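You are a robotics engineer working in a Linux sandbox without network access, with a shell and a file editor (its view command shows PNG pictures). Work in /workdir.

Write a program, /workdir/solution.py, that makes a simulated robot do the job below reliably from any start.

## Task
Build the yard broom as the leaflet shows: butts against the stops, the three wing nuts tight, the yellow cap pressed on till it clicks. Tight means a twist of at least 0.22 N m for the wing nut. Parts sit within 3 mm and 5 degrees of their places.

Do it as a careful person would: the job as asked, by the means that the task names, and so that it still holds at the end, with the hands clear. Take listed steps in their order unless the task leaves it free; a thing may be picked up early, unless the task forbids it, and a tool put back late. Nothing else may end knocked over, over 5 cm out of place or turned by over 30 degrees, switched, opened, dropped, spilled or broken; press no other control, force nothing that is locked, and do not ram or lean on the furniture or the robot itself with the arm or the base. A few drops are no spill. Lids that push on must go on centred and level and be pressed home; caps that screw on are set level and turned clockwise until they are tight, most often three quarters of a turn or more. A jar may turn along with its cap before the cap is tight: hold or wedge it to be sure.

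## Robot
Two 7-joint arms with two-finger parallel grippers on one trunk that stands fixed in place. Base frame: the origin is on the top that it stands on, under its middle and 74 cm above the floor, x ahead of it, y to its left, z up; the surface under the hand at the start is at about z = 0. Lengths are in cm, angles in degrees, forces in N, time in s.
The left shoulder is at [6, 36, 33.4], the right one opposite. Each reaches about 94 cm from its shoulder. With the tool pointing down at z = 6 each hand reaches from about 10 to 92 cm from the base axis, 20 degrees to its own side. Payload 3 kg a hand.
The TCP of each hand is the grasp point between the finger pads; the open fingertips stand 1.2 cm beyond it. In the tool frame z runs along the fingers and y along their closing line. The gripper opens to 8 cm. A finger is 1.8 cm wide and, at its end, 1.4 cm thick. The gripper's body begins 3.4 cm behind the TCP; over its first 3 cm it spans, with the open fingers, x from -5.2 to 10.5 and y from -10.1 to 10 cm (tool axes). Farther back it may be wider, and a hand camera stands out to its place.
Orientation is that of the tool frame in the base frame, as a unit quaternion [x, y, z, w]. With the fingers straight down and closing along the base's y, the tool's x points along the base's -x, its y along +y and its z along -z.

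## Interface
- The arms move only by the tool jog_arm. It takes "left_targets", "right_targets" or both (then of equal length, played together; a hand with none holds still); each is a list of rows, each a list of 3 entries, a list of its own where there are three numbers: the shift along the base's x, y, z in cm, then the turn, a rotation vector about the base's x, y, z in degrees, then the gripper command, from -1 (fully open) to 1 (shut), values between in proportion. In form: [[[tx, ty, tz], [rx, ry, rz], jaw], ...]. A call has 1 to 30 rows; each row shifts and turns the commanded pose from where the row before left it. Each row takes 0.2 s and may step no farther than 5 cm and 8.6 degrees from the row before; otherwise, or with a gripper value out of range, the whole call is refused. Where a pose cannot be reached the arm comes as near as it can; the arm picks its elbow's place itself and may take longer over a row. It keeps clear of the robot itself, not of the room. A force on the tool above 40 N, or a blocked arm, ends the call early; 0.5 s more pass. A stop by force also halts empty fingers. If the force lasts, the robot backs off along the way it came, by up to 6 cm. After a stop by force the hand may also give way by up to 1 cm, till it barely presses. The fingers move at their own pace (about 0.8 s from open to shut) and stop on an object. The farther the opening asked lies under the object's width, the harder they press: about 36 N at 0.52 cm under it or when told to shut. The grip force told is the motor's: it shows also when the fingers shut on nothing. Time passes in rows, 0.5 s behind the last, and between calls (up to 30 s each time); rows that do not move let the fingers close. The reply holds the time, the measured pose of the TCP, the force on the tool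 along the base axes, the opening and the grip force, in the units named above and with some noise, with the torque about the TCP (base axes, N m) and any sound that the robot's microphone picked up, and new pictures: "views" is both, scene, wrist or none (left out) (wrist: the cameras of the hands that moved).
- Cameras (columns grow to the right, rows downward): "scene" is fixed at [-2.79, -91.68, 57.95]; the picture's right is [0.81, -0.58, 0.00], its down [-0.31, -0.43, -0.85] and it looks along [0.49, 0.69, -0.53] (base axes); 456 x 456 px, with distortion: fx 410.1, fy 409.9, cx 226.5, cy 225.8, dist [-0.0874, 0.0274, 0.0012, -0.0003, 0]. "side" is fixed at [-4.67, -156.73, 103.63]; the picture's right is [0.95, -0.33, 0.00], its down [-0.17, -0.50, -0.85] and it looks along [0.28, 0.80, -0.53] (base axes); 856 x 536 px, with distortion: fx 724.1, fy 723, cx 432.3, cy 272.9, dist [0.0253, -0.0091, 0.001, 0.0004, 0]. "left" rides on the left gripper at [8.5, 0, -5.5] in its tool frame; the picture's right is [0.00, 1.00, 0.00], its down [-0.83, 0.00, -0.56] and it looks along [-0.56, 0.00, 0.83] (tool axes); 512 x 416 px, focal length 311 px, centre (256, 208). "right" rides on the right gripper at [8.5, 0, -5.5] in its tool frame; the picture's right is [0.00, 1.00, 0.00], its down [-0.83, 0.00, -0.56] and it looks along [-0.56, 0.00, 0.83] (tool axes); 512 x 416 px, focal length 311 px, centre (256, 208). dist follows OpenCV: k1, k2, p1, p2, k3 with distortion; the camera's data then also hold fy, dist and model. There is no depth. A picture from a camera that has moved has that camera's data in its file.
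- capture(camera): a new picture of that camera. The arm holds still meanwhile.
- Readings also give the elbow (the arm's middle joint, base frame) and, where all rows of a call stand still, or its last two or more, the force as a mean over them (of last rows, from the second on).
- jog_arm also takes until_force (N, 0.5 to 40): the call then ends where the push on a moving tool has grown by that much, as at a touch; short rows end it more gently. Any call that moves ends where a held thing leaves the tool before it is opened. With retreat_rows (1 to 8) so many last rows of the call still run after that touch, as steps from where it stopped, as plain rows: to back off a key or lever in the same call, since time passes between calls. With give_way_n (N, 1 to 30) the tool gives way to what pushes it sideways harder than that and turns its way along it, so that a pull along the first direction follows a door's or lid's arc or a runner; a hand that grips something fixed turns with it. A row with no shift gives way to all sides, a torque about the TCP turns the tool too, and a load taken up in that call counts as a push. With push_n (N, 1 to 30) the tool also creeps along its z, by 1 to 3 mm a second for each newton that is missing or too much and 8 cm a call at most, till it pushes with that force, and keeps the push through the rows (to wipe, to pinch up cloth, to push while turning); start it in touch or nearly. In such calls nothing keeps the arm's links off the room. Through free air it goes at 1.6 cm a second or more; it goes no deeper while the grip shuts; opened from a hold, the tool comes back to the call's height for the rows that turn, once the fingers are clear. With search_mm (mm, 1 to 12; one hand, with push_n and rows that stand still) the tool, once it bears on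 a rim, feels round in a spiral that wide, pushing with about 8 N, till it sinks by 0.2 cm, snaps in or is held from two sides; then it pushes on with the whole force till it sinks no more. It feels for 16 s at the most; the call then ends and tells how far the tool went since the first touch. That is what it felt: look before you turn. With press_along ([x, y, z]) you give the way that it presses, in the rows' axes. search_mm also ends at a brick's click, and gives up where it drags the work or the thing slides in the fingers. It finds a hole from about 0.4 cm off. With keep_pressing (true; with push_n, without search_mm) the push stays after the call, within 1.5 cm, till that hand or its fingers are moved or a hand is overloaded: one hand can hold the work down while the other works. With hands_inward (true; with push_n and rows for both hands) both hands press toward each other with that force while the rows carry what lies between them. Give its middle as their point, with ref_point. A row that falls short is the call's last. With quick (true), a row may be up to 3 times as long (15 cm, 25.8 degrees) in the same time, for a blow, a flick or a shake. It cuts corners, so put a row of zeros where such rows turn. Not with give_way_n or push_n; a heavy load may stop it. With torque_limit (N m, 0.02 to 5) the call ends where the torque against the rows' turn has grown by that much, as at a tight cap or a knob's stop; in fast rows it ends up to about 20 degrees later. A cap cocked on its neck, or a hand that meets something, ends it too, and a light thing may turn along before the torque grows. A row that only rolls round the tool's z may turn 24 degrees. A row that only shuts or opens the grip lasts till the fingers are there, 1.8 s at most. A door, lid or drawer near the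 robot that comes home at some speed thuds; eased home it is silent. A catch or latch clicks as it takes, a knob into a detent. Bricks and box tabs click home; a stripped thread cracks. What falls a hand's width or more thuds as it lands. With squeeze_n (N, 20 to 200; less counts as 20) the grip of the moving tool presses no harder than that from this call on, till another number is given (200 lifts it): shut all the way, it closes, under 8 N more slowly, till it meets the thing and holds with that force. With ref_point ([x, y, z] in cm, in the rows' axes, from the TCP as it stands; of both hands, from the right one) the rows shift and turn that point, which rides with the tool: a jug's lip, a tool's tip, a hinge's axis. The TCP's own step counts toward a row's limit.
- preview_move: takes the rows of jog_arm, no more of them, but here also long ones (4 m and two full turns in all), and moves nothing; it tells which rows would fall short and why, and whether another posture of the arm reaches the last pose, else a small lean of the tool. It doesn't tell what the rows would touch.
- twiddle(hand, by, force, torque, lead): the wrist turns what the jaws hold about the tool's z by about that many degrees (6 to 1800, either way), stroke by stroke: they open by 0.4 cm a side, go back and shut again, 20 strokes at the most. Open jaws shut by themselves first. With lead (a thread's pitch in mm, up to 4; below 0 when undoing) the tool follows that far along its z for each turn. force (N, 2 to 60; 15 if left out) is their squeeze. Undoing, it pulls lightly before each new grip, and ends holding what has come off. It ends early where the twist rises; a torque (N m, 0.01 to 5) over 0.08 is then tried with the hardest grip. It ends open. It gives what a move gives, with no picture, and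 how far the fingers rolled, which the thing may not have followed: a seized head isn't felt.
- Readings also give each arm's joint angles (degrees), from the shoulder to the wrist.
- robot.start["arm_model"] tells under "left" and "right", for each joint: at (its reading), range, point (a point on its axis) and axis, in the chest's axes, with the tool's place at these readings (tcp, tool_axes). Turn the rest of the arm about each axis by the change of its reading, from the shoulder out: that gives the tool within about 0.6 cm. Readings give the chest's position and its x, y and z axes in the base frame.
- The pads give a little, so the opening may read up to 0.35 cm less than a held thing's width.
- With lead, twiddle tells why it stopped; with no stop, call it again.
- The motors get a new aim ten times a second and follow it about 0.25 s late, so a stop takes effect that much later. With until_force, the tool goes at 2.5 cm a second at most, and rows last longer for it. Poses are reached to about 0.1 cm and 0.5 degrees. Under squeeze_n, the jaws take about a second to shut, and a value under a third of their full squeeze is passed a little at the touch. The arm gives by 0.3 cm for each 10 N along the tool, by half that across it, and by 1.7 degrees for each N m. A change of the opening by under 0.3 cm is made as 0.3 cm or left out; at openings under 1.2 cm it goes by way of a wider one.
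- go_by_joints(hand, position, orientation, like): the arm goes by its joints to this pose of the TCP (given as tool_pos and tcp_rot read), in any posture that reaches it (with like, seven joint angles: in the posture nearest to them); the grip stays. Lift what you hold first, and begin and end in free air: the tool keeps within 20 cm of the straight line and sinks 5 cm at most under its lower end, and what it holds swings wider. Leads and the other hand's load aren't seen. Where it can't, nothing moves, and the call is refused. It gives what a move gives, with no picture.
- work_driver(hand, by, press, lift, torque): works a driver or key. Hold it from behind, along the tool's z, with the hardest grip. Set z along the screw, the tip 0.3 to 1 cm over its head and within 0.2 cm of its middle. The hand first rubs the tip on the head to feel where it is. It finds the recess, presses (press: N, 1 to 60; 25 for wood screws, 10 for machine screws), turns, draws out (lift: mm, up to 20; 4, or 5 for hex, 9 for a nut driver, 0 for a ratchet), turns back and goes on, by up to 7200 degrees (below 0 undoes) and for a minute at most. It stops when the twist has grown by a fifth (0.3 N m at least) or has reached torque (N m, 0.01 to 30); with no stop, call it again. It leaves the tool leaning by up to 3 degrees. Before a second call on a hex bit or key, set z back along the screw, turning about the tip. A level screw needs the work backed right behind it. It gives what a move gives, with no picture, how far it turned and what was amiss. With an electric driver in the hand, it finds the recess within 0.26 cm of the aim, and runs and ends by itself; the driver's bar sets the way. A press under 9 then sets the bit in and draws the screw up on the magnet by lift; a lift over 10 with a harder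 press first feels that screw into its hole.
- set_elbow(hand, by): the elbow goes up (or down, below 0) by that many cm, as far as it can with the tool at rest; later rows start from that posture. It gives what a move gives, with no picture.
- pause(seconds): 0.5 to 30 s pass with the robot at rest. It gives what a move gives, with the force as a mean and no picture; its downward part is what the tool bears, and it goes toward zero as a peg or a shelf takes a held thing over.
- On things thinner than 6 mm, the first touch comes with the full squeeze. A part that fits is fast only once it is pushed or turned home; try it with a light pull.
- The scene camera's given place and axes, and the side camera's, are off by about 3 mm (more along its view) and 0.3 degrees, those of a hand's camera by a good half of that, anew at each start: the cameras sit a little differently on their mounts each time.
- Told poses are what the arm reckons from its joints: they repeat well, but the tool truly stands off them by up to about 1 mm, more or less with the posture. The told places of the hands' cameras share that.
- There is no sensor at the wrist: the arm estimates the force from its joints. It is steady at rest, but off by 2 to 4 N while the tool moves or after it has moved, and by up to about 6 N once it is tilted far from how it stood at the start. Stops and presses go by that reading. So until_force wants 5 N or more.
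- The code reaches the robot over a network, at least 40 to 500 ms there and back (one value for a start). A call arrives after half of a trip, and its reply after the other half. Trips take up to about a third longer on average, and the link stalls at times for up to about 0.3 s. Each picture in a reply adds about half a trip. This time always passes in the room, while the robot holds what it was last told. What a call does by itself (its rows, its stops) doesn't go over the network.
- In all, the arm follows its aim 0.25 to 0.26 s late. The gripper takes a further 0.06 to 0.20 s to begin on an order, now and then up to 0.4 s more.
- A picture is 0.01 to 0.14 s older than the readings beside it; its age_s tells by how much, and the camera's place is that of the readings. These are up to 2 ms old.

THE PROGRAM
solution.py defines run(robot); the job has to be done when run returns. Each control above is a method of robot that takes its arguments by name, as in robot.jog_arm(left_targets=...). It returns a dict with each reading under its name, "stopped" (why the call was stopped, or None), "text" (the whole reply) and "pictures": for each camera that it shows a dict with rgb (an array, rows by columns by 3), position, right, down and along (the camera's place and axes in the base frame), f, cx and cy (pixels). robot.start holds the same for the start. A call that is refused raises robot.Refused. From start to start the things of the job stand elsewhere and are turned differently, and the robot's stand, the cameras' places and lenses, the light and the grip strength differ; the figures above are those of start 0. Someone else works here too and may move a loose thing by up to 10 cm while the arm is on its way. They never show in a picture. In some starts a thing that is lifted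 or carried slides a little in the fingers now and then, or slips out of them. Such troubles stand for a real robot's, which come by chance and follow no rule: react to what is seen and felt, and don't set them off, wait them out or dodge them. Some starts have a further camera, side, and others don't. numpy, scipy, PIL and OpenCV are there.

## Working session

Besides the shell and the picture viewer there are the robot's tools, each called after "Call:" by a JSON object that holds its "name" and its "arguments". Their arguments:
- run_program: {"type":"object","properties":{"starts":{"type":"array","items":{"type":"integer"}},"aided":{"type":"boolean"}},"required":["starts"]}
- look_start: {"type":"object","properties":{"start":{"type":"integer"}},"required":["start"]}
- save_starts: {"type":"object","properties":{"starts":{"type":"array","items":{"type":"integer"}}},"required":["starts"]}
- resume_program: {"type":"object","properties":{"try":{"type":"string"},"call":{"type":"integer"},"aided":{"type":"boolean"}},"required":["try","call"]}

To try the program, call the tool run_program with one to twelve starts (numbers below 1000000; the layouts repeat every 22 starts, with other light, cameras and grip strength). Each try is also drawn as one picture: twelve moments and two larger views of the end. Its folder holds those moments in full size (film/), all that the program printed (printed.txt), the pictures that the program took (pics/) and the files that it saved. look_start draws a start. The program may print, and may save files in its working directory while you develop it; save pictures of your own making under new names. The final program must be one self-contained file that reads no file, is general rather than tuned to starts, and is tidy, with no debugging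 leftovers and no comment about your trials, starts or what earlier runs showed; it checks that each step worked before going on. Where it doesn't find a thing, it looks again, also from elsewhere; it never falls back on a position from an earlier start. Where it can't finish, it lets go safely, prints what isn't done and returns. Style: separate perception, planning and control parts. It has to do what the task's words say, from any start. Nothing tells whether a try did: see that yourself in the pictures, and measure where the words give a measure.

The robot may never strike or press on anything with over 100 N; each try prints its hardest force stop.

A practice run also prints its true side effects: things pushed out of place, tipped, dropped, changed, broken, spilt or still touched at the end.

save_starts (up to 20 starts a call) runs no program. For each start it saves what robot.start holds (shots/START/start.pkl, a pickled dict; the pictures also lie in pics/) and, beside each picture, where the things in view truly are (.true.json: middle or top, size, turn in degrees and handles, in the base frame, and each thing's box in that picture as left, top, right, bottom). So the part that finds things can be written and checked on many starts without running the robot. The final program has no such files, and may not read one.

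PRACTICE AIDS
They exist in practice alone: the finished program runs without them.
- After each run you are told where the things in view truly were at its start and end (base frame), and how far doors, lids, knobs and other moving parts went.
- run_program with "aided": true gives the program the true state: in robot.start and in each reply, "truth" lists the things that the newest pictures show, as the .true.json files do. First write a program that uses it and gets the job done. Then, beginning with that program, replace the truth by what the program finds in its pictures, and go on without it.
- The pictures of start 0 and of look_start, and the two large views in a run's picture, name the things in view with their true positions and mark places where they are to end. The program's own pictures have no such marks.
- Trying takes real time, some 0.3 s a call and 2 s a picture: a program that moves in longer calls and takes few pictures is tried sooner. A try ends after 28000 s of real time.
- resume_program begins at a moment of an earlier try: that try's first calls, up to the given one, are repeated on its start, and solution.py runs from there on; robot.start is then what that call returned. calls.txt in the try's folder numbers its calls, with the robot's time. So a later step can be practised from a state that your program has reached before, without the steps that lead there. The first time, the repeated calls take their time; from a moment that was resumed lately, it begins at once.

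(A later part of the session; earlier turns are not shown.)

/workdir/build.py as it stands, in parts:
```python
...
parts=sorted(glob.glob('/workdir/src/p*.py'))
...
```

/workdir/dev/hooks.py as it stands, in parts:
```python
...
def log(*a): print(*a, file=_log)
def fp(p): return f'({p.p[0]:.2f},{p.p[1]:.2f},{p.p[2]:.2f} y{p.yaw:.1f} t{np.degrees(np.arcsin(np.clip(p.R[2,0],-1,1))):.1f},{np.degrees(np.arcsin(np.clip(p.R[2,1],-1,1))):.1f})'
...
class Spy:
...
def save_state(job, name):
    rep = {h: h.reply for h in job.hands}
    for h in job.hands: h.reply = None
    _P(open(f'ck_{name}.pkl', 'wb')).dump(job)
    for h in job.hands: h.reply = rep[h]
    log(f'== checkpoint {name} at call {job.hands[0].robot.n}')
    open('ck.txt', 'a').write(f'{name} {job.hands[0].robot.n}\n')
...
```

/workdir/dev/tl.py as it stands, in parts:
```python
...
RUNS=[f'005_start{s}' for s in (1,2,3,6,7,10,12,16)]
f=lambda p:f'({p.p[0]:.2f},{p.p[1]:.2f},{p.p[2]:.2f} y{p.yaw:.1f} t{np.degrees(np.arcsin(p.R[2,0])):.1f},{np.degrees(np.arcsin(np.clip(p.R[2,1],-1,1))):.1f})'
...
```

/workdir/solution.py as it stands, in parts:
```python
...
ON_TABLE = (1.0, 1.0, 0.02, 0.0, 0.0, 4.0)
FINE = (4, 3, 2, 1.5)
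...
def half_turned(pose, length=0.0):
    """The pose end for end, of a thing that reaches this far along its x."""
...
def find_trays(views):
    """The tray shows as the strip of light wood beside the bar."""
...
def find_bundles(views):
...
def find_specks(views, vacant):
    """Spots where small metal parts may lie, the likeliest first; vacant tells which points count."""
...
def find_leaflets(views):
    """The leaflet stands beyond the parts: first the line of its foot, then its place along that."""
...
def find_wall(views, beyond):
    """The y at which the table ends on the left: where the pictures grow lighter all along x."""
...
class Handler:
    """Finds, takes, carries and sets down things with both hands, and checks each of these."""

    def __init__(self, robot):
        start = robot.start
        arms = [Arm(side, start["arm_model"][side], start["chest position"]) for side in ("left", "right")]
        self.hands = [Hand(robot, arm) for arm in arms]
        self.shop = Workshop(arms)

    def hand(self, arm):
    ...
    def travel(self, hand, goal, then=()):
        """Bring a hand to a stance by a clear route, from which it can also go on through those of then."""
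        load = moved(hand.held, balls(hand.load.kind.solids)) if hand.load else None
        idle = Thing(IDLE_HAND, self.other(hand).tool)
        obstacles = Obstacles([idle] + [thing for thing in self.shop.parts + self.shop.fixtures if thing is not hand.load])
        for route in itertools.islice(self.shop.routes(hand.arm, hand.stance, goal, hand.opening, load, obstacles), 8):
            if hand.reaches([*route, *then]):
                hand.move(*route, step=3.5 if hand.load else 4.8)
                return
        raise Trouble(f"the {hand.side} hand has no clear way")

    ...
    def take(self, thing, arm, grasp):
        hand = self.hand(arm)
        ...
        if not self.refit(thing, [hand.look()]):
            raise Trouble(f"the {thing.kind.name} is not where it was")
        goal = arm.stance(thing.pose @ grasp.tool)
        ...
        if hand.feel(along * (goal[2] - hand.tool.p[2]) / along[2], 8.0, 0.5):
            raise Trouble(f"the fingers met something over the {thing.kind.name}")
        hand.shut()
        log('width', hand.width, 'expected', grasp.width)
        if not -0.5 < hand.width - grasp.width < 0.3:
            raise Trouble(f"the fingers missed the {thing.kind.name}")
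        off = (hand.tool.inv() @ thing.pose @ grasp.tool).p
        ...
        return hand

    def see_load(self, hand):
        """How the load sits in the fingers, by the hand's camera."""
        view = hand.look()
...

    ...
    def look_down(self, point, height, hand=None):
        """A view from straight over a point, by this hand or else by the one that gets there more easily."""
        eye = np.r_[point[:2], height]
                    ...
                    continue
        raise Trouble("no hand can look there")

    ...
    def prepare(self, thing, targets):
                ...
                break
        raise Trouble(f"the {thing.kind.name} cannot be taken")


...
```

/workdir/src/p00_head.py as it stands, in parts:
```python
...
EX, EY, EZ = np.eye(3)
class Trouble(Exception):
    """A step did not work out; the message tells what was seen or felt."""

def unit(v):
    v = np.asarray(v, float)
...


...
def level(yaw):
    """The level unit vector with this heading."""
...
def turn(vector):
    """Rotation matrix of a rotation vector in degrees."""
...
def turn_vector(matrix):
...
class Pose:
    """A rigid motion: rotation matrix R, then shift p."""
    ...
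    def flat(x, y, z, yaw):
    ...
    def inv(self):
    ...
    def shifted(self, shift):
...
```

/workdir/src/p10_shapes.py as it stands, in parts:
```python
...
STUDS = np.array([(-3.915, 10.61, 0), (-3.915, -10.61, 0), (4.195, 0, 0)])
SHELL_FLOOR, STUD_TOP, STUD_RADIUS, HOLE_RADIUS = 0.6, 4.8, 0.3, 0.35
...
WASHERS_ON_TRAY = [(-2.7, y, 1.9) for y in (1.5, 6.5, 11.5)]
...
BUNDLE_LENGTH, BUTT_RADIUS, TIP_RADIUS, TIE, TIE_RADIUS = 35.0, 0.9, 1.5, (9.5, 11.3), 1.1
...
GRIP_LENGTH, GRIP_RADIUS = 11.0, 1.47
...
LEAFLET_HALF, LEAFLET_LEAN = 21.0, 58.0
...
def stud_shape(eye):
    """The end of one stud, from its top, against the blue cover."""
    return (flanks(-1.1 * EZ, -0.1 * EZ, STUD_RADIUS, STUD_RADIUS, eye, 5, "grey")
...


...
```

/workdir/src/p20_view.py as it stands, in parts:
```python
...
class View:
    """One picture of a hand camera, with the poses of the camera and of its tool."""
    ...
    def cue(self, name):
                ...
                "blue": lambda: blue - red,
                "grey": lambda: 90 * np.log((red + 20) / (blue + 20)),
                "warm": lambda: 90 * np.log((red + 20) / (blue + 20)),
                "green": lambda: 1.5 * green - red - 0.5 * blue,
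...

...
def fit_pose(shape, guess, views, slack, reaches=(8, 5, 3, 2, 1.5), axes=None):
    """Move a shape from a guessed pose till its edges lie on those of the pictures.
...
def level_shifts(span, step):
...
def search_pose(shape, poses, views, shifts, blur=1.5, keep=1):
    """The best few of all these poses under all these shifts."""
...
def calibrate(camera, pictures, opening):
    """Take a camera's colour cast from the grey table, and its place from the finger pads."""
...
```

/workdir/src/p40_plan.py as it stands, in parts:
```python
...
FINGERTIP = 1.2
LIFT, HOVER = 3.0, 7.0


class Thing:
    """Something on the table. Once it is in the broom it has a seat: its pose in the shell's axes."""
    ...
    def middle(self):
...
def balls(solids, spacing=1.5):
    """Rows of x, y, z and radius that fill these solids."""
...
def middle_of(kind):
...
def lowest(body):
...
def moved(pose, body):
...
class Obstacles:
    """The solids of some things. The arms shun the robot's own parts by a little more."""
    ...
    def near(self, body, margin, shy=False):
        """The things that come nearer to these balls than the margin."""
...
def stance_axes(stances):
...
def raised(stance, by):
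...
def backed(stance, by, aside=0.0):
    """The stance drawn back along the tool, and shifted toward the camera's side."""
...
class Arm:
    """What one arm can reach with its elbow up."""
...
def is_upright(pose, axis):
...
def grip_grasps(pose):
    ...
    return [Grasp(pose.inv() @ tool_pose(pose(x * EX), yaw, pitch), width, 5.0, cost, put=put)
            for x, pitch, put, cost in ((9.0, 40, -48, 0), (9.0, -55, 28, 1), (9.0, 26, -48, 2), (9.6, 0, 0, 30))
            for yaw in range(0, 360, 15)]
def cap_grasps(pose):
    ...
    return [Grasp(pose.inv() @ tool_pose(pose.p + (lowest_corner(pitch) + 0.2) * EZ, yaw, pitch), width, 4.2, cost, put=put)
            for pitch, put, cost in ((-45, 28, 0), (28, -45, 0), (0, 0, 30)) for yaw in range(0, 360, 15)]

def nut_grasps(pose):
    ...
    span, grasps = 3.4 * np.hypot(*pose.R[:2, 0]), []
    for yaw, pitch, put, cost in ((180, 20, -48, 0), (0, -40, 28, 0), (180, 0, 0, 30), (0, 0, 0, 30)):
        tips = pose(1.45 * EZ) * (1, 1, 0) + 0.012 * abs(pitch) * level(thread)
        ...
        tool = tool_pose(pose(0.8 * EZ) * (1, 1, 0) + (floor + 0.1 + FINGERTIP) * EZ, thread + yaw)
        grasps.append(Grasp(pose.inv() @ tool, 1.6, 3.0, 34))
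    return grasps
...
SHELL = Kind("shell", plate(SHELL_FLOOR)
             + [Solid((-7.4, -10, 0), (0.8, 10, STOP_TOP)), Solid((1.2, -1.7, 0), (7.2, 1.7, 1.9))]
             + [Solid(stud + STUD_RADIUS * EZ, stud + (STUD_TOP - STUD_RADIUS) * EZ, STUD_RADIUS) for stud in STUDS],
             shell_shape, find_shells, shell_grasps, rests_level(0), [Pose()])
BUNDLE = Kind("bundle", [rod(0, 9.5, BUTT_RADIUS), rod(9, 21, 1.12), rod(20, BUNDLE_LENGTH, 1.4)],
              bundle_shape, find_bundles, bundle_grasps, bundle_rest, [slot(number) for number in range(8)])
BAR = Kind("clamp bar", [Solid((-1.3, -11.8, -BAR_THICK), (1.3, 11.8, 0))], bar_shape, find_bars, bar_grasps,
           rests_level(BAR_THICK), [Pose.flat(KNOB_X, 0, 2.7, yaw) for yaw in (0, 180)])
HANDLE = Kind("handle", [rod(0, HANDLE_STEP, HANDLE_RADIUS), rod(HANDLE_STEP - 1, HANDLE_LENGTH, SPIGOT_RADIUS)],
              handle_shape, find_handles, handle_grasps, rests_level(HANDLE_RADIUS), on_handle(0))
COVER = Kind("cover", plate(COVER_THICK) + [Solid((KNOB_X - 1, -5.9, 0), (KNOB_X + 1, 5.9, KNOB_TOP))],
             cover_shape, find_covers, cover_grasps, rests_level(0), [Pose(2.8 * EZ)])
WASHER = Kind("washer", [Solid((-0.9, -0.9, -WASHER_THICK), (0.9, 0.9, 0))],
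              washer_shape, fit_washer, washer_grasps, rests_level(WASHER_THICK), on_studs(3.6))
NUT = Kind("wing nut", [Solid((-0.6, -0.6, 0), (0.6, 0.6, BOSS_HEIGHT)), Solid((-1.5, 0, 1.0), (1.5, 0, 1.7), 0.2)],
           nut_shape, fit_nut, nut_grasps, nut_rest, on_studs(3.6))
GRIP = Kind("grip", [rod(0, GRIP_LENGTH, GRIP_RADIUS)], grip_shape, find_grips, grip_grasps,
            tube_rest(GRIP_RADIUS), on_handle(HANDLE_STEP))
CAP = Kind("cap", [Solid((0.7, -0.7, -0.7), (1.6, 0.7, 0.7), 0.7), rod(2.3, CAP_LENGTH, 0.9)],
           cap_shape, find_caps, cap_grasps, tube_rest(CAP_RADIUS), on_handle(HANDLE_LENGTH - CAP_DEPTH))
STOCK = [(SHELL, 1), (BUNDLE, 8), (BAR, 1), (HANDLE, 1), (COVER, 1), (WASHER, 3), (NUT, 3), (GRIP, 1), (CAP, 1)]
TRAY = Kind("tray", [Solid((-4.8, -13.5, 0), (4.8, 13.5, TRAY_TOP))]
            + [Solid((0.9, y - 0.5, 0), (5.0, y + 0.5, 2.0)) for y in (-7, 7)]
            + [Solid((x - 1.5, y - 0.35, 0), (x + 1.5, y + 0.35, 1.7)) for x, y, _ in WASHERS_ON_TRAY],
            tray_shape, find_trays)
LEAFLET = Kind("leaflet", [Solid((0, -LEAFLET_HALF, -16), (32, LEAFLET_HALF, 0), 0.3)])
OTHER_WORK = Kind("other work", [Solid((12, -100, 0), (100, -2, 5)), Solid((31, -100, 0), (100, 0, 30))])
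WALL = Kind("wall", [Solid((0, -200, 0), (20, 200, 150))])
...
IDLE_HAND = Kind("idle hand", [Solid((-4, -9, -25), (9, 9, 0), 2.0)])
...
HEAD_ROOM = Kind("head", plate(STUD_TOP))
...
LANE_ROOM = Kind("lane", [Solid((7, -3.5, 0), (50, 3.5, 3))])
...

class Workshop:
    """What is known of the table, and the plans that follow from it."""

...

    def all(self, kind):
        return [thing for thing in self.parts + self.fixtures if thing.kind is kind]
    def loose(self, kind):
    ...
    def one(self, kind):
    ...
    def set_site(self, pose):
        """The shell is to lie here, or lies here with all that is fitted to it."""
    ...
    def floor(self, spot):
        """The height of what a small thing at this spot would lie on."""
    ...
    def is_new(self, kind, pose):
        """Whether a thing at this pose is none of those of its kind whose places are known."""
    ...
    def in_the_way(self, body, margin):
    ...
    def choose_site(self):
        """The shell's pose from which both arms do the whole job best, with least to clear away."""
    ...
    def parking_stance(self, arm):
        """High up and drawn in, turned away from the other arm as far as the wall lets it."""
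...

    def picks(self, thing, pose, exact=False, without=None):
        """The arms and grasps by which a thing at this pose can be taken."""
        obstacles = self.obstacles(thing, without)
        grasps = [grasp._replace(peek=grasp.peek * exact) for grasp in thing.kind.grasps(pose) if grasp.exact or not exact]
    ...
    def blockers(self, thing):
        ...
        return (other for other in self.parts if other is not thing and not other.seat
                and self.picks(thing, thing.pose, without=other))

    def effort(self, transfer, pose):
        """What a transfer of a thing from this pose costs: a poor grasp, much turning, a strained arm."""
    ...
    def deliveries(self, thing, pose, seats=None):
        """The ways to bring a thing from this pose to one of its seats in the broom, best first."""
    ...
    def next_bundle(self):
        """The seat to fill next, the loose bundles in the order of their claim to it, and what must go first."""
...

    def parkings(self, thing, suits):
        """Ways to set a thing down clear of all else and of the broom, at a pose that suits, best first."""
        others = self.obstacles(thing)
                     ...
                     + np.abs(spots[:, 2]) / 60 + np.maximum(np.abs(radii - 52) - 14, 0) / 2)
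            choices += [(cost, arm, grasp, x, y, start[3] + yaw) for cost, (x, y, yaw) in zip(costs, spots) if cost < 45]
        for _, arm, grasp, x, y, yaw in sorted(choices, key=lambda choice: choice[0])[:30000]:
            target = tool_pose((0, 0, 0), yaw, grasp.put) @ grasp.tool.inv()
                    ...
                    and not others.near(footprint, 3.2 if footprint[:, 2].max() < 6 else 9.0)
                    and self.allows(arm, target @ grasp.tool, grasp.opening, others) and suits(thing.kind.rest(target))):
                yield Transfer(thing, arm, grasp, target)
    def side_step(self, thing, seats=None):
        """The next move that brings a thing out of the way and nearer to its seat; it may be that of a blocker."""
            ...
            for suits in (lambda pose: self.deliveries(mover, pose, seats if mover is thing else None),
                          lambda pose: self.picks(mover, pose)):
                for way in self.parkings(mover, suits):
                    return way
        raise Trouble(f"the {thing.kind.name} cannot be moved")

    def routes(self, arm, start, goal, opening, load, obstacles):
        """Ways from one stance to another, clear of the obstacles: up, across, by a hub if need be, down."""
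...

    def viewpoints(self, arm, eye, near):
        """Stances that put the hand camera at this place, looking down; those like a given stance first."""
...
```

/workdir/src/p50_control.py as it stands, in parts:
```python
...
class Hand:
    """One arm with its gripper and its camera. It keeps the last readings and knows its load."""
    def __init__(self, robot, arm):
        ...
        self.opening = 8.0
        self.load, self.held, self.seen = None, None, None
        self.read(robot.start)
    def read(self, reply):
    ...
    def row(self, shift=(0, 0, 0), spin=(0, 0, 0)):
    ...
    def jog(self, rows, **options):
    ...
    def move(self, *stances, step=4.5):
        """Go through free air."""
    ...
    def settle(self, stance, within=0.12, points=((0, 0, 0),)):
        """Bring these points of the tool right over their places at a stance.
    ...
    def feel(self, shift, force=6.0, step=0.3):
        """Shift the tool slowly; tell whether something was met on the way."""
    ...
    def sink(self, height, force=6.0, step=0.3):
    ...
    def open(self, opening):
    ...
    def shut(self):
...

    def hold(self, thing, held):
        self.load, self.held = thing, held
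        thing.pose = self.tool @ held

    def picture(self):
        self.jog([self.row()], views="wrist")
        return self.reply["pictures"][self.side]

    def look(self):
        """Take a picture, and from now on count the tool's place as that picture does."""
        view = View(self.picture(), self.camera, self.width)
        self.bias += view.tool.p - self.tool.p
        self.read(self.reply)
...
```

```bash
cd /workdir && python3 - <<'EOF'
p='src/p40_plan.py'; s=open(p).read()
def rep(a,b,n=1):
    global s
    assert s.count(a)>=1,a
    s=s.replace(a,b)
rep('''    def parkings(self, thing, suits):
        """Ways to set a thing down clear of all else and of the broom, at a pose that suits, best first."""''',
'''    def parkings(self, thing):
        """Ways to set a thing down clear of all else and of the broom, best first."""''')
rep(''' and suits(thing.kind.rest(target))):''','''):''')
rep('''                          lambda pose: self.picks(mover, pose)):
                for way in self.parkings(mover, suits):
                    return way
''','''                          lambda pose: any(grasp.cost < LAST_RESORT for _, grasp in self.picks(mover, pose))):
                for way in itertools.islice(self.parkings(mover), 400):
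                    if suits(mover.kind.rest(way.target)):
                        return way
''')
rep("LIFT, HOVER = 3.0, 7.0\n","LIFT, HOVER = 3.0, 7.0\nLAST_RESORT = 30\n")
rep("(9.6, 0, 0, 30))","(9.6, 0, 0, LAST_RESORT))")
rep("(28, -45, 0), (0, 0, 30))","(28, -45, 0), (0, 0, LAST_RESORT))")
rep("(180, 0, 0, 30), (0, 0, 0, 30))","(180, 0, 0, LAST_RESORT), (0, 0, 0, LAST_RESORT))")
rep("1.6, 3.0, 34))","1.6, 3.0, LAST_RESORT + 4))")
rep("for cost, (x, y, yaw) in zip(costs, spots) if cost < 45]","for cost, (x, y, yaw) in zip(costs, spots)\n                        if cost < LAST_RESORT + 15]")
open(p,'w').write(s)

p='src/p50_control.py'; s=open(p).read()
rep("self.load, self.held, self.seen = None, None, None","self.load = self.held = self.seen = self.grasp = self.source = None")
rep('''    def hold(self, thing, held):
        self.load, self.held = thing, held
        thing.pose = self.tool @ held
''','''    def hold(self, thing, held):
        self.load, self.held = thing, held
        thing.pose = self.tool @ held

    def grips(self, width):
        return -0.55 < self.width - width < 0.35

    def withdraw(self):
        """Straight up from among the things, then back along the tool."""
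        up = raised(self.stance, LIFT)
        self.move(up, backed(up, HOVER - LIFT), step=2.5)
''')
open(p,'w').write(s)

p='src/p20_view.py'; s=open(p).read()
rep('''                "grey": lambda: 90 * np.log((red + 20) / (blue + 20)),
''','')
open(p,'w').write(s)
p='src/p10_shapes.py'; s=open(p).read()
rep('"grey"','"warm"')
rep('"""The end of one stud, from its top, against the blue cover."""','"""The end of one stud, from its top: its grey is warmer than the blue of the cover."""')
open(p,'w').write(s)
EOF
cat > src/p60_handle.py <<'EOF'


class Handler:
    """Finds, takes, carries and sets down things with both hands, and checks each of these."""

    def __init__(self, robot):
        start = robot.start
        arms = [Arm(side, start["arm_model"][side], start["chest position"]) for side in ("left", "right")]
        self.robot, self.hands, self.shop = robot, [Hand(robot, arm) for arm in arms], Workshop(arms)

    def hand(self, arm):
        return self.hands[self.shop.arms.index(arm)]

    def other(self, hand):
        return self.hands[1 - self.hands.index(hand)]

    def travel(self, hand, goal, then=()):
        """Bring a hand to a stance by a clear route, from which it can also go on through those of then."""
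        load = moved(hand.held, balls(hand.load.kind.solids)) if hand.load else None
        things = [thing for thing in self.shop.parts + self.shop.fixtures if thing is not hand.load]
        obstacles = Obstacles(things + [Thing(IDLE_HAND, self.other(hand).tool)])
        for route in itertools.islice(self.shop.routes(hand.arm, hand.stance, goal, hand.opening, load, obstacles), 8):
            if hand.reaches([*route, *then]):
                hand.move(*route, step=3.5 if hand.load else 4.8)
                return
        raise NoWay(f"the {hand.side} hand has no clear way")

    def park(self, hand):
        stance = self.shop.parking_stance(hand.arm)
        if np.linalg.norm(hand.tool.p - stance[:3]) > 2.0:
            self.travel(hand, stance)

    def bring(self, hand, goal, then=()):
        self.park(self.other(hand))
        self.travel(hand, goal, then)

    def survey(self, tour):
        """Pictures of the table from high up, with the cameras calibrated on them."""
        pictures = {hand: [] for hand in self.hands}
        for side, x, y, pitch, roll in tour:
            hand = self.hands[side]
            hand.move(np.array([x, y, 36, 0, pitch, roll], float))
            if pitch < -20:
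                pictures[hand].append(hand.picture())
        for hand in self.hands:
            calibrate(hand.camera, pictures[hand], hand.width)
        return [View(picture, hand.camera, hand.width) for hand in self.hands for picture in pictures[hand]]

    def look_down(self, point, height, hand=None):
        """A view from straight over a point, by this hand or else by the one that gets there more easily."""
        eye = np.r_[point[:2], height]
        for hand in [hand] if hand else sorted(self.hands, key=lambda h: abs(np.linalg.norm(eye - h.arm.shoulder) - 48)):
            hand.opening = 8.0
            for stance in self.shop.viewpoints(hand.arm, eye, hand.stance)[:3]:
                try:
                    self.bring(hand, stance)
                    return hand.look()
                except NoWay:
                    continue
        raise NoWay("no hand can look there")

    def look_closely(self, spot):
        """A view of a spot from as near as a hand can get; None where none can."""
        for height, shift in itertools.product((17, 22, 28), ((0, 0), (-5, 0), (5, 0), (-9, 0))):
            try:
                return self.look_down(spot[:2] + shift, height)
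            except NoWay:
                continue

    def sightings(self, kind, views, examined):
        """The poses at which these views show things of a kind that are not yet accounted for.

        Washers and nuts show only as specks from afar, so each new speck gets a close look.
        """
        if kind is not WASHER and kind is not NUT:
            yield from (pose for pose in kind.find(views) if self.shop.is_new(kind, pose))
            return
        for spot in find_specks(views, self.shop.vacant):
            if all(np.linalg.norm(spot - other) > 2.0 for other in examined):
                examined.append(spot)
                view = self.look_closely(spot)
                fit = view and kind.find(spot, self.shop.floor(spot), [view])
                log('speck', spot, fit and (fp(fit.pose), round(fit.share, 2), fit.seen))
                if fit and fit.share > 0.68 and self.shop.is_new(kind, fit.pose):
                    yield fit.pose

    def search(self, kind, near):
        """Look for a thing: over a place, round about that, and then all over the table."""
        about = [near[:2] + 12 * level(yaw)[:2] for yaw in (90, 270, 0, 180)]
        views, examined = [], []
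        for point in [near, *about, *sorted(self.shop.lookouts(), key=lambda spot: np.linalg.norm(spot - near[:2]))]:
            try:
                views.append(self.look_down(point, 36))
            except NoWay:
                continue
            for pose in self.sightings(kind, views[-3:], examined):
                log('found', kind.name, fp(pose))
                return pose
        raise Trouble(f"a {kind.name} is not to be found")

    def find_again(self, thing):
        thing.lost, thing.seat = True, None
        pose = self.search(thing.kind, thing.middle)
        if thing.kind is GRIP and pose.R[:, 0] @ thing.pose.R[:, 0] < 0 and not is_upright(pose, 0):
            pose = half_turned(pose, GRIP_LENGTH)
        thing.pose, thing.lost = pose, False

    def refit(self, thing, view, slack=ON_TABLE):
        """Correct a thing's pose from a close view; tell whether it is still there."""
        pose, reaches, least = thing.pose, (14, 9, 6, 4, 3, 2, 1.5), 0.45
        if thing.kind is WASHER or thing.kind is NUT:
            pose, = search_pose(thing.kind.shape, [pose], [view], level_shifts(0.8, 0.05))
            reaches, least = FINE, 0.5
        fit = fit_pose(thing.kind.shape, pose, [view], slack, reaches, Pose(pose(middle_of(thing.kind))))
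        log('refit', thing.kind.name, fp(thing.pose), '->', fp(fit.pose), round(fit.share, 2), fit.seen)
        if fit.share > least:
            thing.pose = fit.pose
        return fit.share > least

    def confirm(self, thing, view):
        if not self.refit(thing, view):
            thing.lost = True
            raise Trouble(f"the {thing.kind.name} is not where it was")

    def reach_for(self, hand, thing, grasp):
        """Look at a thing from close by, bring the fingers round it and shut them."""
        hand.opening = grasp.opening
        goal = hand.arm.stance(thing.pose @ grasp.tool)
        self.bring(hand, backed(goal, HOVER, grasp.peek), [backed(goal, HOVER), goal])
        self.confirm(thing, hand.look())
        goal = hand.arm.stance(thing.pose @ grasp.tool)
        along = stance_axes(goal)[:, 2]
        hand.move(backed(goal, HOVER), backed(goal, LIFT))
        hand.settle(backed(goal, LIFT), 0.06 if thing.kind is WASHER or thing.kind is NUT else 0.12)
        if hand.feel(along * (goal[2] - hand.tool.p[2]) / along[2], 8.0, 0.5) and hand.tool.p[2] > goal[2] + 0.3:
            thing.lost = not thing.seat
            raise Trouble(f"the fingers met something over the {thing.kind.name}")
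        hand.shut()
        log('width', hand.width, 'expected', grasp.width)
        if not hand.grips(grasp.width):
            thing.lost = not thing.seat
            raise Trouble(f"the fingers missed the {thing.kind.name}")

    def take(self, way):
        thing, hand, grasp = way.thing, self.hand(way.arm), way.grasp
        self.reach_for(hand, thing, grasp)
        off = (hand.tool.inv() @ thing.pose @ grasp.tool).p
        hand.hold(thing, grasp.tool.inv().shifted(off * (1, 0, 1)))
        hand.grasp, hand.source = grasp, hand.tool
        hand.seen = self.see_load(hand) if thing.kind is BUNDLE and grasp.peek else hand.held
        hand.withdraw()
        return hand

    def see_load(self, hand):
        """How the load sits in the fingers, by the hand's camera."""
        kind = hand.load.kind
        slack = (0.5, 0.05, 0.15, {HANDLE.name: 8, COVER.name: 2}.get(kind.name, 0.3), 1.0 if kind is BUNDLE else 3.0, 0.5)
        fit = fit_pose(kind.shape, hand.load.pose, [hand.look()], slack, (20, 14, 9, 6, 4, 3, 2, 1.5), hand.tool)
        held = hand.tool.inv() @ fit.pose
        change = held @ hand.held.inv()
        log('in hand', kind.name, change.p, turn_vector(change.R), round(fit.share, 2), fit.seen)
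        if fit.share < 0.3 or not hand.grips(hand.grasp.width):
            raise Trouble(f"the {kind.name} is not in the fingers as it was taken")
        return held

    def check_load(self, hand):
        """Allow for what the load has slid in the fingers; tell by how much it has turned."""
        seen = self.see_load(hand)
        change, hand.seen = seen @ hand.seen.inv(), seen
        hand.hold(hand.load, change @ hand.held)
        return np.linalg.norm(turn_vector(change.R))

    def set_down(self, hand, tool):
        """Let the load go with the tool at this pose, and see where it came to rest."""
        thing, goal = hand.load, hand.arm.stance(tool)
        self.bring(hand, backed(raised(goal, LIFT), HOVER - LIFT), [goal])
        hand.move(raised(goal, LIFT), raised(goal, 1.5), step=2.5)
        hand.sink(goal[2])
        hand.open(hand.grasp.opening)
        if lowest(thing.body) < 0.6:
            thing.pose = thing.kind.rest(thing.pose)
        hand.move(backed(hand.stance, LIFT), backed(hand.stance, HOVER), step=2.5)
        if not self.refit(thing, hand.look()):
            self.find_again(thing)

    def transfer(self, way):
        log('transfer', way.thing.kind.name, way.arm.side, way.arm.stance(way.thing.pose @ way.grasp.tool), way.arm.stance(way.target @ way.grasp.tool), fp(way.target))
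        self.set_down(self.take(way), way.target @ way.grasp.tool)

    def prepare(self, thing, seats=None):
        """A way to bring a thing to one of its seats; if need be, it or what blocks it is moved first."""
        for _ in range(6):
            for way in self.shop.deliveries(thing, thing.pose, seats):
                log('deliver', thing.kind.name, way.arm.side, way.arm.stance(thing.pose @ way.grasp.tool), way.arm.stance(way.target @ way.grasp.tool))
                return way
            self.transfer(self.shop.side_step(thing, seats))
        raise Trouble(f"the {thing.kind.name} cannot be taken")

    def clear(self, room, margin, but=None):
        """Move all loose things but one out of a room."""
        for _ in range(14):
            things = self.shop.in_the_way(moved(self.shop.site, balls(room.solids)), margin)
            things = [thing for thing in things if thing is not but]
            if not things:
                return
            self.transfer(self.shop.side_step(max(things, key=lambda t: bool(self.shop.picks(t, t.pose)))))
        raise Trouble(f"there is no room for the {room.name}")

    def free_hands(self):
        """Put back what the hands hold, and draw them off."""
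        for hand in self.hands:
            hand.jog([hand.row()])
            if hand.load and not hand.grips(hand.grasp.width):
                hand.load.lost, hand.load = True, None
            if not hand.load and hand.opening < hand.width + 0.3:
                hand.open(min(hand.width + 1.2, 8.0))
            if hand.tool.p[2] < 12:
                hand.withdraw()
        for hand in self.hands:
            if hand.load:
                self.set_down(hand, hand.source)

    def recover(self):
        self.free_hands()
        for thing in self.shop.parts:
            if thing.lost:
                self.find_again(thing)

    def persist(self, step, done, tries=5):
        """Repeat a step till its work is done, setting things right after each trouble."""
        troubles = []
        while not done() or troubles and troubles[-1]:
            try:
                if troubles and troubles[-1]:
                    self.recover()
                    troubles.append(None)
                else:
                    step()
            except (Trouble, self.robot.Refused) as trouble:
                log('TROUBLE', trouble); traceback.print_exc(file=_log)
                troubles.append(trouble)
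                if sum(map(bool, troubles)) >= tries:
                    raise Trouble(str(trouble))
EOF
python3 - <<'EOF'
p='/workdir/src/p00_head.py'; s=open(p).read()
s=s.replace('''def unit(v):''','''class NoWay(Trouble):
    """A hand cannot get to where it was sent, and has not set out."""


def unit(v):''',1)
open(p,'w').write(s)
p='/workdir/src/p40_plan.py'; s=open(p).read()
s=s.replace('''    def viewpoints(self, arm, eye, near):''','''    def lookouts(self):
        """Spots from over which the whole of the work's part of the table can be seen."""
        first, last = self.one(OTHER_WORK).pose.p[1] + 12, self.all(WALL)[-1].pose.p[1] - 18
        return np.array(list(itertools.product((30, 54), np.linspace(first, last, 5))))

    def viewpoints(self, arm, eye, near):''')
open(p,'w').write(s)
EOF
cat > src/p70_job.py <<'EOF'


# ======================================================================================
# The job
# ======================================================================================

class Job(Handler):
    """The steps of the leaflet."""

    def take_stock(self):
        """Find the fixtures and all the parts, and choose where to build."""
        shop, views = self.shop, []
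        left, right = (hand.tool.p[1] for hand in self.hands)
        for shift in (0, -5, 4):
            views += self.survey(survey_tour(left, right, shift))
            trays, leaflets, bundles = find_trays(views), find_leaflets(views), find_bundles(views)
            if trays and leaflets and len(bundles) > 4:
                break
        else:
            raise Trouble("the work place is not to be recognised")
        shop.furnish(trays[0], leaflets[0], find_wall(views, trays[0].p[1] + 35),
                     np.median([pose(BUNDLE_LENGTH * EX)[1] for pose in bundles]))
        shop.parts += [Thing(WASHER, trays[0] @ Pose(rest)) for rest in WASHERS_ON_TRAY]
        for kind, count in sorted(STOCK, key=lambda item: item[0] is NUT):
            for pose in itertools.islice(self.sightings(kind, views, []) if kind is not WASHER else (), count):
                shop.parts.append(Thing(kind, pose))
        for kind, count in STOCK:
            while len(shop.all(kind)) < count:
                shop.parts.append(Thing(kind, self.search(kind, trays[0].p)))
        for t in shop.parts + shop.fixtures: log('stock', t.kind.name, fp(t.pose))
        shop.choose_site()
        log('site', fp(shop.site))

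    def lay_grip_down(self):
        """Standing, the grip is easily knocked over."""
        self.transfer(self.shop.side_step(self.shop.one(GRIP)))

    def place_shell(self):
        shell = self.shop.one(SHELL)
        self.clear(HEAD_ROOM, 1.5, shell)
        self.transfer(self.prepare(shell))
        off = self.shop.site.inv() @ shell.pose
        if np.linalg.norm(off.p) > 1.0 or abs(off.yaw) > 3.0:
            raise Trouble("the shell is not where the broom is to be built")
        shell.seat = Pose()
        self.shop.set_site(shell.pose)

    def sight_shell(self, view):
        shell = self.shop.one(SHELL)
        self.confirm(shell, view)
        self.shop.set_site(shell.pose)

    def butt_gaps(self, hand):
        """How far each bundle in the shell is from its stop. One that is out of its groove counts as loose again."""
        view, gaps = self.look_down(self.shop.site(-2.5 * EX), 22, hand), []
        self.sight_shell(view)
        for bundle in self.shop.fitted(BUNDLE):
            fit = fit_pose(bundle_shape, bundle.pose, [view], (0.5, 0.3, 0.05, 0, 0.2, 1), (9, 6, 4, 3, 2, 1.5))
            off = bundle.pose.inv() @ fit.pose
            log('SEAT', np.round(bundle.seat.p[1], 1), fp(off), round(fit.share, 2))
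            gaps.append(off.p[0])
            if fit.share < 0.3 or abs(off.p[1]) > 0.4 or off.p[0] < -0.3:
                bundle.lost = True
        if any(bundle.lost for bundle in self.shop.all(BUNDLE)):
            raise Trouble("a bundle does not lie in its groove")
        return gaps

    def lay_bundle(self):
        """Drop a bundle into its groove, a little short of the stop; the fingers stay above its neighbours."""
        shop = self.shop
        seat, bundles, blockers = shop.next_bundle()
        if blockers:
            return self.transfer(shop.side_step(blockers[0]))
        bundle = next((b for b in bundles if shop.deliveries(b, b.pose, [seat])), bundles[0])
        hand = self.take(self.prepare(bundle, [seat]))
        release = shop.site @ seat @ Pose((0.5, 0, 0.95), turn(-3 * EY))
        self.bring(hand, raised(hand.placing(release), 5))
        self.check_load(hand)
        hand.move(raised(hand.placing(release), 1.5))
        hand.settle(raised(hand.placing(release), 1.5))
        hand.sink(hand.placing(release)[2], step=0.5)
        self.leave(hand, seat, hand.width + 0.9)
        self.butt_gaps(hand)

    def leave(self, hand, seat, opening):
        """Let the load go in its seat."""
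        hand.load.seat, hand.load.pose = seat, self.shop.site @ seat
        hand.open(opening)
        hand.withdraw()

    def close_gaps(self):
        """Slide the shell under the bundles till all the butts are against the stops."""
        shell = self.shop.one(SHELL)
        arm, grasp = min(self.shop.picks(shell, shell.pose, without=self.shop.fitted(BUNDLE)), key=lambda p: p[1].cost)
        hand = self.hand(arm)
        for _ in range(3):
            gap = max(self.butt_gaps(hand))
            if gap < 0.15:
                self.done.add("gaps")
                return
            self.reach_for(hand, shell, grasp)
            start = hand.tool.p
            hand.feel(-(gap + 0.3) * shell.pose.R[:, 0], 15, 0.2)
            hand.open(grasp.opening)
            self.shop.set_site(shell.pose.shifted((hand.tool.p - start) * (1, 1, 0)))
            hand.withdraw()
        raise Trouble("the butts do not come up to the stops")

    def thread(self, thing, studs):
        """Put the bar, the handle or the cover on these studs."""
        shop, way = self.shop, self.prepare(thing)
        hand, seat = self.hand(way.arm), shop.site.inv() @ way.target
        rise = STUD_TOP - lowest(moved(seat, balls(thing.kind.solids)))
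        holes = seat.inv()(studs + (STUD_TOP - rise) * EZ)
        hand.opening = 8.0
        self.bring(hand, raised(way.arm.stance(way.target @ way.grasp.tool), rise + 4))
        self.sight_shell(hand.look())
        self.take(way)

        def over(height):
            return hand.placing((shop.site @ seat).shifted(height * EZ))

        self.bring(hand, over(rise + 2.0))
        self.check_load(hand)
        for _ in range(4):
            hand.move(over(rise + 0.5))
            self.check_load(hand)
            hand.settle(over(rise + 0.35), 0.045, hand.held(holes))
            if not hand.sink(over(rise - 1.0)[2], step=0.15) and self.check_load(hand) < 1.5:
                break
            hand.move(raised(hand.stance, 2.0))
        else:
            raise Trouble(f"the {thing.kind.name} does not go on its studs")
        hand.sink(over(0)[2], step=0.2)
        log('seated', (shop.site.inv() @ thing.pose).p)
        self.leave(hand, seat, hand.width + 1.0)
        if not self.refit(thing, hand.look(), (0.3, 0.3, 0.3, 1, 1, 1)):
            log('NOT SEEN')
        log('off', fp((shop.site @ seat).inv() @ thing.pose))
        shop.set_site(shop.site)

    def fit_handle(self):
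        self.clear(LANE_ROOM, 1.0, self.shop.one(HANDLE))
        self.thread(self.shop.one(HANDLE), STUDS[2:])

    def steps(self):
        """Per step: its name, what does a piece of it, and what tells that it is done."""
        shop = self.shop

        def fitted(kind):
            return lambda: not shop.loose(kind)

        return [("finding the parts", self.take_stock, lambda: shop.site),
                ("laying the grip down", self.lay_grip_down, lambda: not is_upright(shop.one(GRIP).pose, 0)),
                ("placing the shell", self.place_shell, fitted(SHELL)),
                ("laying the bundles", self.lay_bundle, fitted(BUNDLE)),
                ("bringing the butts to the stops", self.close_gaps, lambda: "gaps" in self.done),
                ("fitting the clamp bar", lambda: self.thread(shop.one(BAR), STUDS[:2]), fitted(BAR)),
                ("fitting the handle", self.fit_handle, fitted(HANDLE)),
                ("fitting the cover", lambda: self.thread(shop.one(COVER), STUDS), fitted(COVER))]
EOF
python3 - <<'EOF'
p='/workdir/src/p40_plan.py'; s=open(p).read()
def rep(a,b,n=1):
    global s
    assert s.count(a)>=1,a
    s=s.replace(a,b)
rep('''class Workshop:
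''','''def survey_tour(left, right, shift):
    """Rows of hand, x, y, pitch and roll that lead from the hands' first y over the whole table."""
    return [(0, 50, max(left, 25), 0, 0),
            (1, 58 + shift, right - 6, -25, 0), (1, 30 + abs(shift), right - 6, -30, 0),
            (0, 40, max(left + 5, 36), -10, 0),
            (1, 30 + abs(shift), right + 16, -30, 0), (1, 58 + shift, right + 16, -25, 0),
            (1, 45, min(right, -25), -10, 0),
            (0, 60 + shift, left - 6, -25, 0), (0, 32 + abs(shift), left - 6, -30, 0),
            (0, 36 + abs(shift), left + 10, -30, 12), (0, 62 + shift, left + 10, -25, 12)]


class Workshop:
''')
rep('''    def all(self, kind):''','''    def furnish(self, tray, leaflet, wall, tips):
        """Note the fixtures. The table beyond the bundles' tips is left to the other work."""
        self.parts = []
        self.fixtures[4:] = [Thing(TRAY, tray), Thing(LEAFLET, leaflet @ Pose(R=turn(-LEAFLET_LEAN * EY))),
                             Thing(WALL, Pose.flat(0, wall, 0, 90)), Thing(OTHER_WORK, Pose((tips - 3.5) * EY))]

    def all(self, kind):''')
rep("def picks(self, thing, pose, exact=False, without=None):","def picks(self, thing, pose, exact=False, without=()):")
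rep("self.obstacles(thing, without)","self.obstacles(thing, *without)")
rep("without=other))","without=[other]))")
open(p,'w').write(s)
p='/workdir/src/p50_control.py'; s=open(p).read()
rep('''    def grips(self''','''    def placing(self, pose):
        """The stance that puts the load at this pose."""
        return self.arm.stance(pose @ self.held.inv())

    def grips(self''')
open(p,'w').write(s)
EOF
cat > dev/full.py <<'EOF'
def run_steps(job, first=0, last=99):
    for k, (name, step, done) in enumerate(job.steps()):
        if k < first or k > last: continue
        t = time.process_time(); log('=== STEP', k, name)
        try: job.persist(step, done)
        except Exception:
            traceback.print_exc(file=_log); print('FAILED', name, traceback.format_exc()[-300:]); save_state(job, 'fail'); return False
        log('cpu', round(time.process_time() - t, 1)); save_state(job, f's{k}')
    return True
def run(robot):
    job = Job(Spy(robot)); job.done = set()
    run_steps(job)
EOF
sed -i 's/^    for h in job.hands: h.reply = None/    for h in job.hands: h.reply = None/' dev/hooks.py; python3 build.py full.py && python3 -c "import ast;ast.parse(open('solution.py').read())"
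```

```text
(no output)
```

```bash
cd /workdir && cat > tmp/p2.py <<'EOF'
import sys; sys.path.insert(0,'/workdir/dev'); sys.path.insert(0,'/workdir/tmp')
from tl import *
from p import shop
def plan(run,verbose=True):
    w,S=shop(run); w.one(OTHER_WORK).pose=Pose((np.median([b.pose(35*EX)[1] for b in w.all(BUNDLE)])-3.5)*EY)
    t=time.time(); w.choose_site(); out=[]
    def do(way):
        way.thing.pose=way.thing.kind.rest(way.target); out.append(f'{way.thing.kind.name[:4]}{way.arm.side[0].upper()}>{way.thing.middle[0]:.0f},{way.thing.middle[1]:.0f}')
    def prepare(t,seats=None):
        for _ in range(6):
            for way in w.deliveries(t,t.pose,seats): return way
            do(w.side_step(t,seats))
        raise Trouble('cannot '+t.kind.name)
    def fit(way): way.thing.seat=w.site.inv()@way.target; way.thing.pose=way.target; out.append(f'[{way.thing.kind.name[:4]}{way.arm.side[0].upper()}]')
    def clear(room,m,but):
        for _ in range(14):
            T=[x for x in w.in_the_way(moved(w.site,balls(room.solids)),m) if x is not but]
            if not T: return
            do(w.side_step(max(T,key=lambda t:bool(w.picks(t,t.pose)))))
    try:
        while is_upright(w.one(GRIP).pose,0) and len(out)<4: do(w.side_step(w.one(GRIP)))
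        clear(HEAD_ROOM,1.5,w.one(SHELL)); fit(prepare(w.one(SHELL)))
        while w.loose(BUNDLE) and len(out)<50:
            seat,bs,bl=w.next_bundle()
            if bl: do(w.side_step(bl[0])); continue
            b=next((b for b in bs if w.deliveries(b,b.pose,[seat])),bs[0]); fit(prepare(b,[seat]))
        fit(prepare(w.one(BAR))); clear(LANE_ROOM,1.0,w.one(HANDLE)); fit(prepare(w.one(HANDLE))); fit(prepare(w.one(COVER)))
        for x in w.all(WASHER): fit(prepare(x))
        fit(prepare(w.one(GRIP))); fit(prepare(w.one(CAP)))
    except Trouble as e: out.append('TROUBLE '+str(e))
    print(run,'site',f(w.site),'tray',f(w.one(TRAY).pose),round(time.time()-t,1),'s; stows',sum('>' in o for o in out)); print('   ',' '.join(out),flush=True)
if __name__=='__main__':
    for run in (RUNS if len(sys.argv)<2 else [f'005_start{a}' for a in sys.argv[1:]]): plan(run)
EOF
python3 tmp/p2.py
```

```text
005_start1 site (40.00,26.00,0.00 y90.0 t0.0,0.0) tray (51.09,45.21,0.00 y-1.4 t0.0,0.0) 27.0 s; stows 12
    gripL>29,66 handL>29,78 bundL>68,66 capL>59,24 [shelL] [bundL] [bundL] [bundL] [bundL] [bundL] [bundL] [bundL] bundR>20,0 [bundL] [clamL] coveL>59,72 [handL] [coveL] [washL] [washL] washL>50,63 washL>50,63 washL>50,63 washL>50,63 washL>50,63 washL>50,63 TROUBLE cannot washer
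005_start2 site (42.00,8.00,0.00 y94.0 t0.0,0.0) tray (52.99,28.52,0.00 y1.4 t0.0,0.0) 14.2 s; stows 6
    gripL>20,-0 handL>35,63 capR>29,15 [shelR] bundR>20,21 [bundL] [bundL] [bundL] [bundL] [bundL] [bundL] bundL>20,-21 [bundL] [bundR] [clamL] handL>62,-18 [handR] [coveL] [washL] [washL] [washL] [gripL] [capL]
005_start3 site (40.00,17.00,0.00 y94.0 t0.0,0.0) tray (49.59,37.58,-0.00 y7.7 t0.0,0.0) 22.8 s; stows 5
    shelR>71,-18 gripL>23,63 handR>20,30 capL>59,12 [shelR] bundL>23,-9 [bundL] [bundL] [bundL] [bundL] [bundL] [bundL] [bundL] [bundL] [clamL] [handR] [coveL] [washL] [washL] [washL] [gripL] [capL]
005_start6 site (34.00,1.00,0.00 y-82.0 t0.0,0.0) tray (53.89,8.25,0.01 y-12.2 t0.0,0.0) 9.6 s; stows 7
    gripR>50,-18 [shelL] [bundR] [bundR] [bundR] [bundR] bundR>59,-36 [bundR] bundL>53,-39 [bundR] bundR>50,-39 [bundR] coveL>59,33 bundL>53,-39 [bundR] [clamR] capR>47,-27 [handL] [coveL] [washL] [washL] [washL] [gripR] [capR]
005_start7 site (33.00,12.00,0.00 y78.0 t0.0,0.0) tray (52.06,13.70,-0.01 y-2.9 t0.0,0.0) 63.2 s; stows 8
    gripR>23,27 [shelR] handL>71,42 coveL>56,45 coveL>56,45 coveL>56,45 coveL>56,45 coveL>56,45 coveL>56,45 TROUBLE cannot bundle
005_start10 site (30.00,-3.00,0.00 y90.0 t0.0,0.0) tray (44.70,14.00,-0.01 y1.2 t0.0,0.0) 32.3 s; stows 10
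    gripL>47,33 handL>56,9 capL>47,-6 [shelR] bundL>74,39 [bundL] [bundL] [bundL] [bundL] [bundL] [bundL] [bundR] [bundR] [clamL] [handR] [coveL] [washL] [washL] [washL] gripL>47,33 gripL>47,33 gripL>47,33 gripL>47,33 gripL>47,33 gripL>47,33 TROUBLE cannot grip
005_start12 site (34.00,1.00,0.00 y-82.0 t0.0,0.0) tray (53.04,4.58,-0.01 y0.0 t0.0,0.0) 12.9 s; stows 7
    gripL>59,30 gripL>53,24 [shelL] [bundR] coveL>59,39 [bundR] [bundR] [bundR] [bundR] bundL>50,-30 [bundR] bundR>50,-39 [bundR] bundR>53,-33 [bundR] [clamL] [handL] [coveL] [washL] [washL] [washL] [gripR] capR>47,-18 [capR]
005_start16 site (38.00,26.00,0.00 y90.0 t0.0,0.0) tray (52.83,44.55,-0.00 y0.0 t0.0,0.0) 32.3 s; stows 11
    gripL>26,69 handL>65,63 [shelL] [bundL] coveL>59,75 bundL>26,78 [bundL] [bundL] [bundL] [bundL] [bundL] [bundL] bundR>56,3 [bundL] [clamL] [handL] [coveL] [washL] [washL] washL>50,63 washL>50,63 washL>50,63 washL>50,63 washL>50,63 washL>50,63 TROUBLE cannot washer
```

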